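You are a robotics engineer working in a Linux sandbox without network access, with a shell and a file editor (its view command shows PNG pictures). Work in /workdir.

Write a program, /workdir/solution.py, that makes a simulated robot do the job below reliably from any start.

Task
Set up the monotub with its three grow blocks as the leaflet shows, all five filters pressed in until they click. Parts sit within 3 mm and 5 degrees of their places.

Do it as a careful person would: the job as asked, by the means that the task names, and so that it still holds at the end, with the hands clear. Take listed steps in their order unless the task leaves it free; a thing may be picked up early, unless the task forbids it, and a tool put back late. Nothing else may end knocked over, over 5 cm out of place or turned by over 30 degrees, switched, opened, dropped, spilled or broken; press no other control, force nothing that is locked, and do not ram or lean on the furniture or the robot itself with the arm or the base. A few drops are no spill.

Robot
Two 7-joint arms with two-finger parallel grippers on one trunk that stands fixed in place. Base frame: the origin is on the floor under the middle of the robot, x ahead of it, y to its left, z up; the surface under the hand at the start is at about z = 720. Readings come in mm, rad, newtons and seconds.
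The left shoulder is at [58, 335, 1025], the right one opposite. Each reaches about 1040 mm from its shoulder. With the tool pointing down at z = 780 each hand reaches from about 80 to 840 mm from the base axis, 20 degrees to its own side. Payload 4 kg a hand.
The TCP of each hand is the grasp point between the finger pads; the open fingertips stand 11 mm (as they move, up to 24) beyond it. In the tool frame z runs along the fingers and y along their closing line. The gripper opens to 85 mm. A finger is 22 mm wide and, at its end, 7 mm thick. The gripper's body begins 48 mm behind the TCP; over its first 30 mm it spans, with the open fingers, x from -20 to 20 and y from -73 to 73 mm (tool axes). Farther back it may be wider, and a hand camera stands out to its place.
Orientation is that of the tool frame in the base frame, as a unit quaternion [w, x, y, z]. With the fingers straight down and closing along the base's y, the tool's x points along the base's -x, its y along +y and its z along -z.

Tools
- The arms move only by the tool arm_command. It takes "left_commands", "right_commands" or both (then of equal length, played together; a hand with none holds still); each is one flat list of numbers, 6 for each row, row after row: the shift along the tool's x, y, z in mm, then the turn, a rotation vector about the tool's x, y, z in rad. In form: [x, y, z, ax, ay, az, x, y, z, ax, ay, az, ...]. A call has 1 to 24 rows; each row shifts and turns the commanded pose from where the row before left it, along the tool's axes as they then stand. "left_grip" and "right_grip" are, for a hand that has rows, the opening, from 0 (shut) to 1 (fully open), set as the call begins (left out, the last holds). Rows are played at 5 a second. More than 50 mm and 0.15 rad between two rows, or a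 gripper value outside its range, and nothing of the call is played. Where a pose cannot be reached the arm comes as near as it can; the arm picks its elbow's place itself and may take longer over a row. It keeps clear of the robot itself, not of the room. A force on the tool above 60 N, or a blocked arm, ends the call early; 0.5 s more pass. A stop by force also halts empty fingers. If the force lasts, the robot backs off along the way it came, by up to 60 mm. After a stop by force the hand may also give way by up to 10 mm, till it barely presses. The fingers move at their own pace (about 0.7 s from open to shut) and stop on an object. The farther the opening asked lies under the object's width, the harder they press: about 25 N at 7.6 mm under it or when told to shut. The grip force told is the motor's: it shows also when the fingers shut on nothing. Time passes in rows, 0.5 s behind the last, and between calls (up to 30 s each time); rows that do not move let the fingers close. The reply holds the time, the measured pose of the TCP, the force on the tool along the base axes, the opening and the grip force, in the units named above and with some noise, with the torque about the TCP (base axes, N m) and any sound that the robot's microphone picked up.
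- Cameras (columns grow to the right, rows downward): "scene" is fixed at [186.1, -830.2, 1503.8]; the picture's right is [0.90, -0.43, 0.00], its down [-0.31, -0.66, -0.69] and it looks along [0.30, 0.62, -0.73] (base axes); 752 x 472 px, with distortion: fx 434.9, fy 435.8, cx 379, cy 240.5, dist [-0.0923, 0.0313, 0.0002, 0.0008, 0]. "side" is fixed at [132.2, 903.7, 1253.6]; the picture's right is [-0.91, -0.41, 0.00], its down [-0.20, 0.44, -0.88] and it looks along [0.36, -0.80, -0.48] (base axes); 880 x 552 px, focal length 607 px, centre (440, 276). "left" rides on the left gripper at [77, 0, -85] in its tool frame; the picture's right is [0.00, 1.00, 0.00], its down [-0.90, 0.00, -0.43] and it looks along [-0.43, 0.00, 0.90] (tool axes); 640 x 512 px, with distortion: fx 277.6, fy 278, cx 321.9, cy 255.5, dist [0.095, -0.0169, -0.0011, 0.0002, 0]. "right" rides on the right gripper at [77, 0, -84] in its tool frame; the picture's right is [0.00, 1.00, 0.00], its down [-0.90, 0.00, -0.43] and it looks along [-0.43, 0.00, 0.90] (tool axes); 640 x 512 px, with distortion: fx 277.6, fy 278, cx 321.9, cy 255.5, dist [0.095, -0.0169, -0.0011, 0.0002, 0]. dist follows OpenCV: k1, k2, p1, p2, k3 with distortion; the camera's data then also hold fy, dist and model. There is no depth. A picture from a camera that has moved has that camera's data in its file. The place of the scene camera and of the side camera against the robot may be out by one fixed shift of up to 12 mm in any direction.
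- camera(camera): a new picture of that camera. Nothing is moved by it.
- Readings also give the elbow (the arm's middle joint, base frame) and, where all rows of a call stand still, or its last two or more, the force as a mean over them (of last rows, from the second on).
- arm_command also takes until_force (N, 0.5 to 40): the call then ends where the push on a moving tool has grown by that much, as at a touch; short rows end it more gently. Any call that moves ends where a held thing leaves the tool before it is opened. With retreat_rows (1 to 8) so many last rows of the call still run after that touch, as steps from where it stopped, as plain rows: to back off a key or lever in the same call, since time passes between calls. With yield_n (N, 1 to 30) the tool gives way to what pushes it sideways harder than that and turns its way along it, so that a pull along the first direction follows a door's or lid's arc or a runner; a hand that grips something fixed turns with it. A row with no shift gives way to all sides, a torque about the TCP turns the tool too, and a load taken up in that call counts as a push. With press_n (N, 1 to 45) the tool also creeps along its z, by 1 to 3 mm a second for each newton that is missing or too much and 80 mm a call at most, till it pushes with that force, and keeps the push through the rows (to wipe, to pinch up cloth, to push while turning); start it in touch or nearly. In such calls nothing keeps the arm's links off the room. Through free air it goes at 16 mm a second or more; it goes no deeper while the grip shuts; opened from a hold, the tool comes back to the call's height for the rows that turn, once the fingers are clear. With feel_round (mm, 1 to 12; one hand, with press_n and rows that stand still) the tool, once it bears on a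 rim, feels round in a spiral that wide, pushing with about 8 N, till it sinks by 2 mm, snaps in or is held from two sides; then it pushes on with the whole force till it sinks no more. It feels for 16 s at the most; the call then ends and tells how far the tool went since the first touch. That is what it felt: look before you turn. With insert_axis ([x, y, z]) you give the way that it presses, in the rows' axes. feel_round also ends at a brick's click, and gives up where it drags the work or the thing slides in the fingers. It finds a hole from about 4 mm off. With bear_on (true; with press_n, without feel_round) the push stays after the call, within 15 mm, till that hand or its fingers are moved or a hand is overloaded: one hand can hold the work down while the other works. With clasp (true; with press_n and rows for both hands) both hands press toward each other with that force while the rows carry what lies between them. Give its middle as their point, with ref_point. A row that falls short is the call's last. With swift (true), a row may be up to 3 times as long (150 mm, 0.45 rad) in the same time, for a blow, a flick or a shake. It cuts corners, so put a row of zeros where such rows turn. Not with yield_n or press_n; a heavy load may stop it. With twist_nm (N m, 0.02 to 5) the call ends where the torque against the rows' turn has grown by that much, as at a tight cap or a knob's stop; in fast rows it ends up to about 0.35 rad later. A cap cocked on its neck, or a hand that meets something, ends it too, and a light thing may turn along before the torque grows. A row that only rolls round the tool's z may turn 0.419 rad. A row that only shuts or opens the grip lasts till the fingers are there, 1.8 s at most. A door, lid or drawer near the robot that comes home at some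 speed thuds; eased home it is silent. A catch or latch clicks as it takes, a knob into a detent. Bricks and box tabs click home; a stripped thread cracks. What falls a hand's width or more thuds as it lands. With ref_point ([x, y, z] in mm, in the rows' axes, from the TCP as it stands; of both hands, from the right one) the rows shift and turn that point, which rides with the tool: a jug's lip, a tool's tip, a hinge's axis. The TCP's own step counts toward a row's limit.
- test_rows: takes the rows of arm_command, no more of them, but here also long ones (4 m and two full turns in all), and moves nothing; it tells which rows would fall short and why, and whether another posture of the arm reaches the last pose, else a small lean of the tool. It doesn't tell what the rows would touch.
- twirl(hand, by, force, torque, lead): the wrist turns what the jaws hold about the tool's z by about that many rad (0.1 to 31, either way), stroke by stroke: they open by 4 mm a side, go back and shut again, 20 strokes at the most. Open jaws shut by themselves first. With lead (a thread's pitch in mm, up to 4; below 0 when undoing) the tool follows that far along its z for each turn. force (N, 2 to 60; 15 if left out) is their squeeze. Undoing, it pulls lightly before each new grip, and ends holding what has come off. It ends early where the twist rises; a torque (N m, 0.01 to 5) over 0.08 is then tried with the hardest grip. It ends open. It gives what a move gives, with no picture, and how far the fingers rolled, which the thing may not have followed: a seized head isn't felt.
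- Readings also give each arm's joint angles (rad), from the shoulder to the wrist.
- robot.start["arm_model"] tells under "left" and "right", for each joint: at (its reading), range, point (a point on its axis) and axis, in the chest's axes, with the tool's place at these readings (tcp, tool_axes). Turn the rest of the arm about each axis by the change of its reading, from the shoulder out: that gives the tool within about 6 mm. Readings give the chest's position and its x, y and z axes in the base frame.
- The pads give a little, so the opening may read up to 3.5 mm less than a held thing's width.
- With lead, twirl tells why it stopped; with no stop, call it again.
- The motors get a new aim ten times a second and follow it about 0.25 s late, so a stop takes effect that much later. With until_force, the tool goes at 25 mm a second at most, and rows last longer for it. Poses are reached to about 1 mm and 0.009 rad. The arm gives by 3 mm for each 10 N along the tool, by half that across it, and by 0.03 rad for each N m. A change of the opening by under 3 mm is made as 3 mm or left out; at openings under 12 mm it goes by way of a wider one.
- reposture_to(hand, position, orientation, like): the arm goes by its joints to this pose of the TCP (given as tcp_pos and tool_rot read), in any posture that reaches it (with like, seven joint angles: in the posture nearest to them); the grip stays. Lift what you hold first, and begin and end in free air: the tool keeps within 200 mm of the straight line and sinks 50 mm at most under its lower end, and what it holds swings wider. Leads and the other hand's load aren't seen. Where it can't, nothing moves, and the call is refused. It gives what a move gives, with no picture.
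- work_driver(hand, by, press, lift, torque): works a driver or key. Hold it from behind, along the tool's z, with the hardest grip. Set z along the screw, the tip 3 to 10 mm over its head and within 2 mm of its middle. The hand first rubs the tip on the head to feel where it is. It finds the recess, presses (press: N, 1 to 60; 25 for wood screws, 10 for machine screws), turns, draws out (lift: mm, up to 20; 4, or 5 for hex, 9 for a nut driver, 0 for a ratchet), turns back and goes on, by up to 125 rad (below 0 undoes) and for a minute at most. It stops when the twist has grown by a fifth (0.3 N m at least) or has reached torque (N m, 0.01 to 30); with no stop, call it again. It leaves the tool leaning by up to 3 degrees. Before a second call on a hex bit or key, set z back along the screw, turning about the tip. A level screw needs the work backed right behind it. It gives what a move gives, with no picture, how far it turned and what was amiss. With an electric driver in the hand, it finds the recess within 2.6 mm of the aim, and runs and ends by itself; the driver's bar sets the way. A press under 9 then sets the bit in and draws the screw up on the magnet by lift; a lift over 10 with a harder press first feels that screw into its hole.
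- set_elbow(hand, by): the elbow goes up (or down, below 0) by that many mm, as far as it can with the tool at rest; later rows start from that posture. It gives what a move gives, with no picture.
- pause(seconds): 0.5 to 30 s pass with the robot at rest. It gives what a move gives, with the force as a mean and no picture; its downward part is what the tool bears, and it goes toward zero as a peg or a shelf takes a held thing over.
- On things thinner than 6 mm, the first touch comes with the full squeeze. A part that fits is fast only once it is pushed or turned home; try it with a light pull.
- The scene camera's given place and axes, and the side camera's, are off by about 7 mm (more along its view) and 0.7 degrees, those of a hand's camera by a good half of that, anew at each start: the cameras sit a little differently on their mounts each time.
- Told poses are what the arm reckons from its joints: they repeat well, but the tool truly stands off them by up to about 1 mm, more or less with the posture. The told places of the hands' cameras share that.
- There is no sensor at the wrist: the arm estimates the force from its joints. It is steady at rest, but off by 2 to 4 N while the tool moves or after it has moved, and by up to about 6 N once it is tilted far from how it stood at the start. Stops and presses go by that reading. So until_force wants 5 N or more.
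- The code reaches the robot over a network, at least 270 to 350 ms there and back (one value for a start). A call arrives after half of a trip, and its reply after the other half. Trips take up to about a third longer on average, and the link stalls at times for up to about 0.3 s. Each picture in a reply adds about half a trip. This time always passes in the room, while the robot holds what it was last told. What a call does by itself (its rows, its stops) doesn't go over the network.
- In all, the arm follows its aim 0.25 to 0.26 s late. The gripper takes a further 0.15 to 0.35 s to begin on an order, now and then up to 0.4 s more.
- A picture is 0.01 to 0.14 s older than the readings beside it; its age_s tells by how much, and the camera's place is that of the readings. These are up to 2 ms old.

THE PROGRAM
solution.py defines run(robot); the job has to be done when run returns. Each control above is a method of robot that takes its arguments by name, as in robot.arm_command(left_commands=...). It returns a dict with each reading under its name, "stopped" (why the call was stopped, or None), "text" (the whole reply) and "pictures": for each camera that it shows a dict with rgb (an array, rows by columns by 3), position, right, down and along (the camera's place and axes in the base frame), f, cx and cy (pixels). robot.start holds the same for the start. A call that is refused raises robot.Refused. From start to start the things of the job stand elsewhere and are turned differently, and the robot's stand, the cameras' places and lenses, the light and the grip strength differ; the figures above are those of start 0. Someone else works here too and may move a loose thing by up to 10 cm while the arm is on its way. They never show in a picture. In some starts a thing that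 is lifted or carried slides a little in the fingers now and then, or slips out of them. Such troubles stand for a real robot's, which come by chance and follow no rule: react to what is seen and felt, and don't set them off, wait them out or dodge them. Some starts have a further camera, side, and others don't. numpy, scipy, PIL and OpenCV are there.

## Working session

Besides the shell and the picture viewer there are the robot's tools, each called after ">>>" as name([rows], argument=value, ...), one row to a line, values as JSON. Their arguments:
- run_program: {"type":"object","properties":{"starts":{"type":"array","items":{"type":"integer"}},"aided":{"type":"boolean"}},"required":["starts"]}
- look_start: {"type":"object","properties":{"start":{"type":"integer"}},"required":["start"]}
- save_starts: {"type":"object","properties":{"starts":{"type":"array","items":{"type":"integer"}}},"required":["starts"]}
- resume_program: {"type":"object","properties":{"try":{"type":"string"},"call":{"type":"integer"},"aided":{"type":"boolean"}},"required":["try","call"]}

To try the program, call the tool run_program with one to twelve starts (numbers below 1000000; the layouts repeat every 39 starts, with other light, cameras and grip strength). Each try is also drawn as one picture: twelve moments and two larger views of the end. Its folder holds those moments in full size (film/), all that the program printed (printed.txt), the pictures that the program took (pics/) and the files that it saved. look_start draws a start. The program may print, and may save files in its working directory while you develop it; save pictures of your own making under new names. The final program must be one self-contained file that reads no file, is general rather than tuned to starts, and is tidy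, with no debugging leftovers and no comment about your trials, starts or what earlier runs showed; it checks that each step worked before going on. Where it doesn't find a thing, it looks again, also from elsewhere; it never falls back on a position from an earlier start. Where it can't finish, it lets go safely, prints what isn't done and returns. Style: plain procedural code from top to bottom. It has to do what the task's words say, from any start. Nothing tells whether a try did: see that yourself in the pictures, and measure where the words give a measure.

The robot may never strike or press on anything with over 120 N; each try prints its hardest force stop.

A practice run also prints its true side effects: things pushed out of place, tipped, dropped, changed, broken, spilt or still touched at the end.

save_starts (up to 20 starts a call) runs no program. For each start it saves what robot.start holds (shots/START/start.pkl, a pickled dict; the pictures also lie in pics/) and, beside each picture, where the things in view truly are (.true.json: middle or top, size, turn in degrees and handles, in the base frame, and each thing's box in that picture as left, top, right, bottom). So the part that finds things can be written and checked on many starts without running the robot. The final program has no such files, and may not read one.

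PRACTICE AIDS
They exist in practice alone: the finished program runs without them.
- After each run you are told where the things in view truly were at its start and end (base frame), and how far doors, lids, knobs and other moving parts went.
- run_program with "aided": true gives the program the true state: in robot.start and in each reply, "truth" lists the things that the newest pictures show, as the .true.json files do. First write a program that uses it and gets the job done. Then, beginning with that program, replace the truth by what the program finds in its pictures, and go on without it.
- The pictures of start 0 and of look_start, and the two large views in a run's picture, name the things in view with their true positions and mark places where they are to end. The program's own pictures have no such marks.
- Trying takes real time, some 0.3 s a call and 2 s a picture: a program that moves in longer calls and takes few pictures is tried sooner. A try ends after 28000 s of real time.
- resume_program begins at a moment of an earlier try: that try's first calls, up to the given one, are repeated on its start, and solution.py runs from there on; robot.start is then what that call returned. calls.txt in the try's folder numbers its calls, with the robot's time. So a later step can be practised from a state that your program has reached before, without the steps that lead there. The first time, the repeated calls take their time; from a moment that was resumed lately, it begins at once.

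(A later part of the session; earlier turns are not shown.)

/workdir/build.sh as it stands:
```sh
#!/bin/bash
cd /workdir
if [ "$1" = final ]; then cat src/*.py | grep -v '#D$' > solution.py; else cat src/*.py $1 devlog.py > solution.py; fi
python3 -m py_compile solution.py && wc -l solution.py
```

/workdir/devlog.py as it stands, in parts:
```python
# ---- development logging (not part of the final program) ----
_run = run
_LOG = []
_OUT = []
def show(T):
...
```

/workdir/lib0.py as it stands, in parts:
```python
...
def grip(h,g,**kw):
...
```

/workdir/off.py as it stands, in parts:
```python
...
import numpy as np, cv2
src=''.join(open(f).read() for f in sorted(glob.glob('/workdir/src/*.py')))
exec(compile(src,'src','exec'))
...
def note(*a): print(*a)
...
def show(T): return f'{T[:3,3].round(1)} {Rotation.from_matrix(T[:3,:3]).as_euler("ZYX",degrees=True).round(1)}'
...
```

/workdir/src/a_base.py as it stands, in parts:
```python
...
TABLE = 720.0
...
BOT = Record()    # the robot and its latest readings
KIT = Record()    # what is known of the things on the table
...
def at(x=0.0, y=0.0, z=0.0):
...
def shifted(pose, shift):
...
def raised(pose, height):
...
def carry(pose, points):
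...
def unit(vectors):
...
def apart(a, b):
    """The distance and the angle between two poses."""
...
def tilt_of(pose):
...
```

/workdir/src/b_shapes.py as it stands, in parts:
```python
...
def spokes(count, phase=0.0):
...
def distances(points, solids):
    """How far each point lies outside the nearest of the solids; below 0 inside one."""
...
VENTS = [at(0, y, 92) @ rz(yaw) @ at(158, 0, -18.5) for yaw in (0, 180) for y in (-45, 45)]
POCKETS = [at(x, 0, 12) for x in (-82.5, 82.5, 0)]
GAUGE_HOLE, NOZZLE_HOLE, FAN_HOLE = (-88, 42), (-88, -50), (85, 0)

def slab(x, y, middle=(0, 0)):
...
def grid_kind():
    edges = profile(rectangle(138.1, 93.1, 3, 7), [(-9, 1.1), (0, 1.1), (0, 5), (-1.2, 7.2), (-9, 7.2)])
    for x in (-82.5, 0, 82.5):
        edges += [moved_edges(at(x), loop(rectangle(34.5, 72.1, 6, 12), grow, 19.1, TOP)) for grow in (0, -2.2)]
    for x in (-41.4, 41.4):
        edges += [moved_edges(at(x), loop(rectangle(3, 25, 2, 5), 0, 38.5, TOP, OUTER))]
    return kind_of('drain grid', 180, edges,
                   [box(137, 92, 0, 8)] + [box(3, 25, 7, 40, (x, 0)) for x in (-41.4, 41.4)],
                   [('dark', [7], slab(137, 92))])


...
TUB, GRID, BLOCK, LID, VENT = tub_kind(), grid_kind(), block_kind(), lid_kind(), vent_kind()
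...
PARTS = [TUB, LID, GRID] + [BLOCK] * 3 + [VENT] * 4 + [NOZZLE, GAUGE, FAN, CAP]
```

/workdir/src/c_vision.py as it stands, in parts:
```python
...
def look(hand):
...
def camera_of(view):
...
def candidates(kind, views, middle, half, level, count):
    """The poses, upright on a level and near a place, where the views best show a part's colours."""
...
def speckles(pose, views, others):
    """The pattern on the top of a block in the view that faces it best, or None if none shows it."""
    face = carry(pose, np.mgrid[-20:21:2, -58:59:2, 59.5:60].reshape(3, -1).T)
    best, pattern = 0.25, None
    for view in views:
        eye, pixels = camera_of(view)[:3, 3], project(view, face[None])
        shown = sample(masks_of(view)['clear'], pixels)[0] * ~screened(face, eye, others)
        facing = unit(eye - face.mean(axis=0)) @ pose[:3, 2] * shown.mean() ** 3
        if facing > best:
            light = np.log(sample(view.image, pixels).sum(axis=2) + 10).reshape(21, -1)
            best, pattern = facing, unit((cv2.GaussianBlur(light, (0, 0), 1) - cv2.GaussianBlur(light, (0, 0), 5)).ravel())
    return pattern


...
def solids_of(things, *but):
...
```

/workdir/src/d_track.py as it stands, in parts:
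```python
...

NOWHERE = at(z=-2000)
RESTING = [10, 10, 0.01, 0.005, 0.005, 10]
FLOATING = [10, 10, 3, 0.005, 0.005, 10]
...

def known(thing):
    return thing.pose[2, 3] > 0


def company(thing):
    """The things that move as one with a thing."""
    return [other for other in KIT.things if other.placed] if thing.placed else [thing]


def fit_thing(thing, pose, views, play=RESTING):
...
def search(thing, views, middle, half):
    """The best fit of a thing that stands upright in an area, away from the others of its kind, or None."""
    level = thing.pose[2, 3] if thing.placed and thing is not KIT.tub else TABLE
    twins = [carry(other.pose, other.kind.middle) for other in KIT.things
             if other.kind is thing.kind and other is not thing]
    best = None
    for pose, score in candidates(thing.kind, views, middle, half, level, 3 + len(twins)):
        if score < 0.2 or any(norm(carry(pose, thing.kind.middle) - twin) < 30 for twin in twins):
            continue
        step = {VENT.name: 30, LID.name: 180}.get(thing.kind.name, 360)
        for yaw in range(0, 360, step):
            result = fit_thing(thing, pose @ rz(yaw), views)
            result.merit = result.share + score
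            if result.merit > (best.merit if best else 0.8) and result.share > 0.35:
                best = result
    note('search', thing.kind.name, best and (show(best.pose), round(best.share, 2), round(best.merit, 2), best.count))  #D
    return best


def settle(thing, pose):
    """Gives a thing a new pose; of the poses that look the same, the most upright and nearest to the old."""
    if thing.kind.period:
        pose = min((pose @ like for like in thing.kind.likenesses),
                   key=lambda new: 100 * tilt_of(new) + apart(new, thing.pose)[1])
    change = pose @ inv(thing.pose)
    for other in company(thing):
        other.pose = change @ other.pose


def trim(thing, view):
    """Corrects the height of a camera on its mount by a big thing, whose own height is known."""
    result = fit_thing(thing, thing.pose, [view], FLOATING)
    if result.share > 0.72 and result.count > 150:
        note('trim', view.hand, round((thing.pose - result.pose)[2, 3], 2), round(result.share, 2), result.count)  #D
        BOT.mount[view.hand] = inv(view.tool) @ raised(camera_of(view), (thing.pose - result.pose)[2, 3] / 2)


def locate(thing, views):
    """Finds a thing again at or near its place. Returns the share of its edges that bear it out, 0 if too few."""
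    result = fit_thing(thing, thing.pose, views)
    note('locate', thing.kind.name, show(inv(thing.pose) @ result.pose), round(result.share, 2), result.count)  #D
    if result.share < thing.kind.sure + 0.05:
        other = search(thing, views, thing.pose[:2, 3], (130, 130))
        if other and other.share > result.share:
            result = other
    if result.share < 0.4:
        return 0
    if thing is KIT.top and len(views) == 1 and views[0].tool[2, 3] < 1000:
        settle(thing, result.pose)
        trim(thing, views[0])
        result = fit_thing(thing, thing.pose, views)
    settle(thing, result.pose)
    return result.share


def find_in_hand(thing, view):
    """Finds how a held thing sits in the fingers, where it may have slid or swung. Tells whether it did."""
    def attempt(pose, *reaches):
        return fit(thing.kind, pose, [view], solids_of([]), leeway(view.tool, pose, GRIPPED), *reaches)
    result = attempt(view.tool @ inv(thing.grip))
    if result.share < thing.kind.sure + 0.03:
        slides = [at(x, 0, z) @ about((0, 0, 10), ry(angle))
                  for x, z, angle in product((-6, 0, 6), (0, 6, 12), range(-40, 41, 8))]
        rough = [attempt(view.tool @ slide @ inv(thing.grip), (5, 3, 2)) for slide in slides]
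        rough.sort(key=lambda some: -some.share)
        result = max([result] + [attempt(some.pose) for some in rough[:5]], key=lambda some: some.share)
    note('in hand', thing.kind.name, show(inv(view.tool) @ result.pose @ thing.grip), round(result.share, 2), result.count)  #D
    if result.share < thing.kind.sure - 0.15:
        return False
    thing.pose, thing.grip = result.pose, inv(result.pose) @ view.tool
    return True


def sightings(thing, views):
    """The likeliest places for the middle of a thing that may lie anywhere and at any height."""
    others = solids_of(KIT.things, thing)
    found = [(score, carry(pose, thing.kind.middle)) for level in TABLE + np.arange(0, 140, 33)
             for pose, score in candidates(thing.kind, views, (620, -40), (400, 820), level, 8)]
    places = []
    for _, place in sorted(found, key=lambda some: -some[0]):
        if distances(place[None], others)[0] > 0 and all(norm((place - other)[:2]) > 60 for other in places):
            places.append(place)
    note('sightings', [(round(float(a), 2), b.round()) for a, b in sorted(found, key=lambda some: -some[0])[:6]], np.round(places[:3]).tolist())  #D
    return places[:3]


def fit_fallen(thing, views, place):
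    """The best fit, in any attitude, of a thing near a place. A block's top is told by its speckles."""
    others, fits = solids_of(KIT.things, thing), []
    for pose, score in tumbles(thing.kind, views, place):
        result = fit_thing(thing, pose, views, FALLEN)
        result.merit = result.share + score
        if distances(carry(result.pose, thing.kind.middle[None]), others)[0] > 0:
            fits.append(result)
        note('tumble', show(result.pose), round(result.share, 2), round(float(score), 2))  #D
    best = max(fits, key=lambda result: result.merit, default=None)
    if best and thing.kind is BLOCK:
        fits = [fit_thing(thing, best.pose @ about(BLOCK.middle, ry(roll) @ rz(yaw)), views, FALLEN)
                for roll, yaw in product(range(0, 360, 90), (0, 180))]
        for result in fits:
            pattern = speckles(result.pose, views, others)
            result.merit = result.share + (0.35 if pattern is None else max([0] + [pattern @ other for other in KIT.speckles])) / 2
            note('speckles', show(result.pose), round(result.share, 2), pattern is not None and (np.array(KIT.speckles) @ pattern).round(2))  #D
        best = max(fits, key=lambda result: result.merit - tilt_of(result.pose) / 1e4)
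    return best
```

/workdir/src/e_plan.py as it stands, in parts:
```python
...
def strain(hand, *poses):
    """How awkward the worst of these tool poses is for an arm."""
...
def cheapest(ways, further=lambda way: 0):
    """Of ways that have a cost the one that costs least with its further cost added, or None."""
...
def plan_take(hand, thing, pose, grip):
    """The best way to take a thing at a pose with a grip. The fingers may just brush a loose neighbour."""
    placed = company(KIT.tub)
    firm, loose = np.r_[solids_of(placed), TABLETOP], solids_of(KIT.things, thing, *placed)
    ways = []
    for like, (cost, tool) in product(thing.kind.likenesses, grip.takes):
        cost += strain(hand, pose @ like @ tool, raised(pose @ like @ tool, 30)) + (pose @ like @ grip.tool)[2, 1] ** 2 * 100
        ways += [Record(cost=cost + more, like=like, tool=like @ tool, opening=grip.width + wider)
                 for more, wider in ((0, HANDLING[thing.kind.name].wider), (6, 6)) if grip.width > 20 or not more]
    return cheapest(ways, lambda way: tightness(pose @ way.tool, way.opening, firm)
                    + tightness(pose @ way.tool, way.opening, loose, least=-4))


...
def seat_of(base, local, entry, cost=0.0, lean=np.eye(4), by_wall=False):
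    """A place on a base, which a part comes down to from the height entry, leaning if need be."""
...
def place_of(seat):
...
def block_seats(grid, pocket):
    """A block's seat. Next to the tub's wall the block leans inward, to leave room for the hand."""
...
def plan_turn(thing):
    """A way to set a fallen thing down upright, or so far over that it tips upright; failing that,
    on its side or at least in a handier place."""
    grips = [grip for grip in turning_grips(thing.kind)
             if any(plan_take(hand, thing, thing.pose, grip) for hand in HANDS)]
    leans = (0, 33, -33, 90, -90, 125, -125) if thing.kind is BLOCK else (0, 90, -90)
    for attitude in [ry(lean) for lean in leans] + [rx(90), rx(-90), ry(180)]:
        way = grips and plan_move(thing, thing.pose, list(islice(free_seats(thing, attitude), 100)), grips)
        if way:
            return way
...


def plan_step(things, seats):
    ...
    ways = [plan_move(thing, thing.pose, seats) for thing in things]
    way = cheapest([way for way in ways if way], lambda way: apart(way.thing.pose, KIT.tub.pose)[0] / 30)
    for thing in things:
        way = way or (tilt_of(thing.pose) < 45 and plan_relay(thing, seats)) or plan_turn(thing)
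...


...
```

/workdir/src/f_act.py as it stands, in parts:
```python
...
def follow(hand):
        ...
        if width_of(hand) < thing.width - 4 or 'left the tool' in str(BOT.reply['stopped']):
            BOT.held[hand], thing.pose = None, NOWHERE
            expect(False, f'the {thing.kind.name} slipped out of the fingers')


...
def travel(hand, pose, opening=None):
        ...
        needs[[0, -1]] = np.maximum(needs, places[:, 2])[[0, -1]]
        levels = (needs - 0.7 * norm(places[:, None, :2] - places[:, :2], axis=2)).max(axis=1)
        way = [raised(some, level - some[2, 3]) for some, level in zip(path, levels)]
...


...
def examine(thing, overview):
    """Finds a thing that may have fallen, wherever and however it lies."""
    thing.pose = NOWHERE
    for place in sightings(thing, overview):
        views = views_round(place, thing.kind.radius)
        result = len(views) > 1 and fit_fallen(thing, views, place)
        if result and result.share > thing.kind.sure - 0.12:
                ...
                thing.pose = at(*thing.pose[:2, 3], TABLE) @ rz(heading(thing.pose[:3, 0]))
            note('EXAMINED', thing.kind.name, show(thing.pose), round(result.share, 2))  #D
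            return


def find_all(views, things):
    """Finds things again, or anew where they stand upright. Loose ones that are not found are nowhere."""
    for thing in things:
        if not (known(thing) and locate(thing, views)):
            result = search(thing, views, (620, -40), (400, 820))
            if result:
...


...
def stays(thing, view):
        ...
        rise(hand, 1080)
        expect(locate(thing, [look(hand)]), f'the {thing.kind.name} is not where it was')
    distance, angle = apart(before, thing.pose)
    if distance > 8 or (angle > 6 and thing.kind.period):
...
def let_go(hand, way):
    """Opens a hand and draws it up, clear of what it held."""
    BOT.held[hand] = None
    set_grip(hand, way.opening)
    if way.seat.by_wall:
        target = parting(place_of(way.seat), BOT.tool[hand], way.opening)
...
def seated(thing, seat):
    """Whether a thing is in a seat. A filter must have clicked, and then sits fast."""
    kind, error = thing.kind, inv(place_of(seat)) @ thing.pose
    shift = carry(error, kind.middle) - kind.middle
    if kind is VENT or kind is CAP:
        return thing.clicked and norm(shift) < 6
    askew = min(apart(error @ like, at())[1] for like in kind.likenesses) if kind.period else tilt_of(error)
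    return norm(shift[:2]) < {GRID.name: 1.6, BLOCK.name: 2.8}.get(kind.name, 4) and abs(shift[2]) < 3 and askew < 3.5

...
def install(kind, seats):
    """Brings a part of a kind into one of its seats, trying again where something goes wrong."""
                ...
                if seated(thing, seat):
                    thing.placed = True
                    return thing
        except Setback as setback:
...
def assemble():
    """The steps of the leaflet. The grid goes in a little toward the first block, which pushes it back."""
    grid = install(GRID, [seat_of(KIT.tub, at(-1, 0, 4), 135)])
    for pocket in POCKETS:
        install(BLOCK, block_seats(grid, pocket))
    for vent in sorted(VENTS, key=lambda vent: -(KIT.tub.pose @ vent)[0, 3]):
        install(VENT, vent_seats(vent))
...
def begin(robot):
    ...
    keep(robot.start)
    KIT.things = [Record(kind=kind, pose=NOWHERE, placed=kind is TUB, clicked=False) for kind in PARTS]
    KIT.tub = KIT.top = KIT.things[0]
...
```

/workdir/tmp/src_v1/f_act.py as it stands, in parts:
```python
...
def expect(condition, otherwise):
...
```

```bash
cd /workdir && export OPENBLAS_NUM_THREADS=1 && python3 - <<'E'
def sub(f,*pairs):
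    p='/workdir/src/'+f; s=open(p).read()
    for a,b in zip(pairs[::2],pairs[1::2]):
        assert s.count(a)==1,(f,a,s.count(a)); s=s.replace(a,b)
    open(p,'w').write(s)
open('/workdir/tmp/sub.py','w').write('''def sub(f,*pairs):
    p='/workdir/src/'+f; s=open(p).read()
    for a,b in zip(pairs[::2],pairs[1::2]):
        assert s.count(a)==1,(f,a,s.count(a)); s=s.replace(a,b)
    open(p,'w').write(s)
def between(f,a,b,new):
    p='/workdir/src/'+f; s=open(p).read(); i=s.index(a); j=s.index(b,i) if b else len(s)
    open(p,'w').write(s[:i]+new+s[j:])
''')
exec(open('/workdir/tmp/sub.py').read())
sub('b_shapes.py',"[('dark', [7], slab(137, 92))])","[('dark', [7], slab(137, 92))], 0.53)")
sub('c_vision.py','''            best, pattern = facing, unit((cv2.GaussianBlur(light, (0, 0), 1) - cv2.GaussianBlur(light, (0, 0), 5)).ravel())
''','''            spots = cv2.GaussianBlur(light, (0, 0), 1) - cv2.GaussianBlur(light, (0, 0), 5)
            best, pattern = facing, unit(spots.ravel())
''')
sub('d_track.py','NOWHERE = at(z=-2000)\n','',
'''def known(thing):
    return thing.pose[2, 3] > 0
''','''def known(thing):
    return thing.pose[2, 3] > 0


def lose(thing):
    """Puts a thing far under the place where it was last known to be."""
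    thing.pose = at(*thing.pose[:2, 3], -2000)
''',
'''            result.merit = result.share + (0.35 if pattern is None else max([0] + [pattern @ other for other in KIT.speckles])) / 2
''','''            match = 0.35 if pattern is None else max([0] + [pattern @ other for other in KIT.speckles])
            result.merit = result.share + match / 2
''')
between('d_track.py','def trim','def find_in_hand','''def trim(thing, view):
    """Corrects the height of a camera on its mount by a big thing under it, whose own height is known."""
    result = fit_thing(thing, thing.pose, [view], FLOATING)
    if result.share > 0.72 and result.count > 150 and view.tool[2, 3] < 1000 and camera_of(view)[2, 2] < -0.72:
        error = np.clip((result.pose - thing.pose)[2, 3], -1.6, 1.6)
        note('trim', view.hand, round(error, 2), round(result.share, 2), result.count)  #D
        BOT.mount[view.hand] = inv(view.tool) @ raised(camera_of(view), -error / 2)


def locate(thing, views):
    """Finds a thing again at or near its place. Returns the share of its edges that bear it out, 0 if too few."""
    result = fit_thing(thing, thing.pose, views)
    if result.share < 0.8:
        starts = [shifted(thing.pose, (*3.5 * side, 0)) for side in spokes(8)]
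        result = max([result] + [fit_thing(thing, start, views) for start in starts], key=lambda some: some.share)
    note('locate', thing.kind.name, show(inv(thing.pose) @ result.pose), round(result.share, 2), result.count)  #D
    if result.share < thing.kind.sure + 0.05 and tilt_of(thing.pose) < 5:
        other = search(thing, views, thing.pose[:2, 3], (130, 130))
        if other and other.share > result.share:
            result = other
    if result.share < 0.4:
        return 0
    settle(thing, result.pose)
    if thing is KIT.top and len(views) == 1:
        trim(thing, views[0])
        settle(thing, fit_thing(thing, thing.pose, views).pose)
    return result.share


''')
between('d_track.py','def sightings','def fit_fallen','''def sightings(thing, views):
    """The likeliest places for the middle of a lost thing, which may lie at any height."""
    others, found, places = solids_of(KIT.things, thing), [], []
    for level in range(0, 140, 33):
        for pose, score in candidates(thing.kind, views, thing.pose[:2, 3], (400, 500), TABLE + level, 10):
            found.append((score - norm((pose - thing.pose)[:2, 3]) / 1200 - level / 2000, carry(pose, thing.kind.middle)))
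    for _, place in sorted(found, key=lambda some: -some[0]):
        if distances(place[None], others)[0] > 0 and all(norm((place - other)[:2]) > 45 for other in places):
            places.append(place)
    note('sightings', [(round(float(a), 2), b.round()) for a, b in sorted(found, key=lambda some: -some[0])[:6]], np.round(places[:3]).tolist())  #D
    return places[:3]


''')
sub('d_track.py',"        result.merit = result.share + score\n        if distances","        result.merit = result.share + score / 2\n        if distances")
sub('e_plan.py',"""        cost += strain(hand, pose @ like @ tool, raised(pose @ like @ tool, 30)) + (pose @ like @ grip.tool)[2, 1] ** 2 * 100
""","""        cost += strain(hand, pose @ like @ tool, raised(pose @ like @ tool, 30))
        cost += 100 * (pose @ like @ grip.tool)[2, 1] ** 2
""","if thing.kind is BLOCK else (0, 90, -90)","if thing.kind is BLOCK else (0, 75, -75, 90, -90)",
"    way = cheapest([way for way in ways if way], lambda way: apart(way.thing.pose, KIT.tub.pose)[0] / 30)\n",
"    way = cheapest(filter(None, ways), lambda way: apart(way.thing.pose, place_of(way.put.seat))[0] / 30)\n")
sub('f_act.py',"""            BOT.held[hand], thing.pose = None, NOWHERE
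""","""            BOT.held[hand] = None
            lose(thing)
""","needs - 0.7 * norm","needs - 1.3 * norm",
"""    thing.pose = NOWHERE
    for place in sightings""","""    for place in sightings""",
"""            note('EXAMINED'""","""            thing.examined = True
            note('EXAMINED'""",
"""Loose ones that are not found are nowhere.""","""Loose ones that are not found are lost.""",
"""                thing.pose = NOWHERE


def survey""","""                lose(thing)


def survey""",
"""        thing.pose = NOWHERE
    find_all(views, [KIT.top] + [thing for thing in loose if not any(thing is other for other in doubtful)])
""","""        lose(thing)
    find_all(views, [KIT.top] + list(filter(known, loose)))
""",
"""        expect(locate(thing, [look(hand)]), f'the {thing.kind.name} is not where it was')
""","""        least = 0 if thing.placed or thing.examined else thing.kind.sure
        expect(locate(thing, [look(hand)]) > least, f'the {thing.kind.name} is not as it was')
""",
"{GRID.name: 1.6, BLOCK.name: 2.8}","{GRID.name: 2.2, BLOCK.name: 2.8}",
'''    """The steps of the leaflet. The grid goes in a little toward the first block, which pushes it back."""
    grid = install(GRID, [seat_of(KIT.tub, at(-1, 0, 4), 135)])
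    for pocket in POCKETS:
        install(BLOCK, block_seats(grid, pocket))
''','''    """The steps of the leaflet. The first block nudges the grid, so it goes where the grid is off toward."""
    grid = install(GRID, [seat_of(KIT.tub, at(z=4), 135)])
    side = 1 if (inv(KIT.tub.pose) @ grid.pose)[0, 3] > 0 else -1
    for x in (82.5 * side, -82.5 * side, 0):
        install(BLOCK, block_seats(grid, at(x, 0, 12)))
''',
"Record(kind=kind, pose=NOWHERE, placed=kind is TUB, clicked=False) for kind in PARTS]",
"Record(kind=kind, pose=at(550, 0, -2000), placed=kind is TUB, clicked=False, examined=False)\n                  for kind in PARTS]")
sub('b_shapes.py',"POCKETS = [at(x, 0, 12) for x in (-82.5, 82.5, 0)]\n","")
E
grep -n "NOWHERE" src/*.py; grep -n "def block_seats" -A 10 src/e_plan.py
```

```text
184:def block_seats(grid, pocket):
185-    """A block's seat. Next to the tub's wall the block leans inward, to leave room for the hand."""
186-    local = inv(grid.pose) @ halfway(KIT.tub.pose @ pocket, grid.pose @ raised(pocket, -4))
187-    side = np.sign(pocket[0, 3])
188-    if not side:
189-        return [seat_of(grid, local, 125)]
190-    return [seat_of(grid, local, 125, lean / 3, at(1.3 * side) @ about((-24 * side, 0, 4), ry(-lean * side)), True)
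191-            for lean in range(6, 14)]
192-
193-
194-def vent_seats(vent):
```

```bash
cd /workdir && python3 - <<'E'
exec(open('/workdir/tmp/sub.py').read())
sub('d_track.py','''        for pose, score in candidates(thing.kind, views, thing.pose[:2, 3], (400, 500), TABLE + level, 10):
            found.append((score - norm((pose - thing.pose)[:2, 3]) / 1200 - level / 2000, carry(pose, thing.kind.middle)))
''','''        for pose, score in candidates(thing.kind, views, *WHOLE_TABLE, TABLE + level, 15):
            score -= norm((pose - thing.pose)[:2, 3]) / 1200 + level / 2000
            found.append((score, carry(pose, thing.kind.middle)))
''','RESTING = [','WHOLE_TABLE = (620, -40), (400, 820)    # its middle, and how far it reaches from there\nRESTING = [',
'''def settle(thing, pose):
    """Gives a thing a new pose; of the poses that look the same, the most upright and nearest to the old."""
    if thing.kind.period:
        pose = min((pose @ like for like in thing.kind.likenesses),
                   key=lambda new: 100 * tilt_of(new) + apart(new, thing.pose)[1])
    change = pose @ inv(thing.pose)
''','''def likest(kind, pose, other):
    """Of the poses in which a part looks as it does at a pose, the most upright and nearest to another."""
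    return min((pose @ like for like in kind.likenesses), key=lambda new: 100 * tilt_of(new) + apart(new, other)[1])


def settle(thing, pose):
    """Gives a thing a new pose, and takes its company along."""
    change = likest(thing.kind, pose, thing.pose) @ inv(thing.pose)
''')
sub('f_act.py',"search(thing, views, (620, -40), (400, 820))","search(thing, views, *WHOLE_TABLE)",
"""    kind, error = thing.kind, inv(place_of(seat)) @ thing.pose
""","""    kind, error = thing.kind, inv(place_of(seat)) @ likest(thing.kind, thing.pose, place_of(seat))
""","min(apart(error @ like, at())[1] for like in kind.likenesses) if kind.period","apart(error, at())[1] if kind.period",
"                    thing.placed = True\n","                    thing.pose, thing.placed = likest(kind, thing.pose, place_of(seat)), True\n")
s=open('devlog.py').read()
s=s.replace("_run = run\n","_run = run\nimport warnings; warnings.filterwarnings('ignore', message='Gimbal')\n")
open('devlog.py','w').write(s)
E
cat > tmp/judge.py <<'E'
"""final errors from the last truth of each part in an aided run, and a digest of the log"""
import sys,re,glob,pickle,numpy as np
for d in sorted(sum([glob.glob(a) for a in sys.argv[1:]],[]),key=lambda d:int(d.split('start')[-1])):
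    L=open(d+'/log.txt').read().split('\n')
    takes=sum(' take ' in l for l in L); 
    ev=[l.split()[0]+':'+' '.join(l.split()[2:])[:60] for l in L if re.search('SETBACK|felt|Traceback|Error',l)]
    st=[l.split()[0]+':'+l.split('): ')[-1][:25] for l in L if ' stopped ' in l and 'left the tool' not in l]
    print(d[5:],'takes',takes,'rises',sum(' search ' in l and int(l.split()[0])>12 for l in L),'stops',len(st),ev)
E
./build.sh
```

```text
1752 solution.py
```

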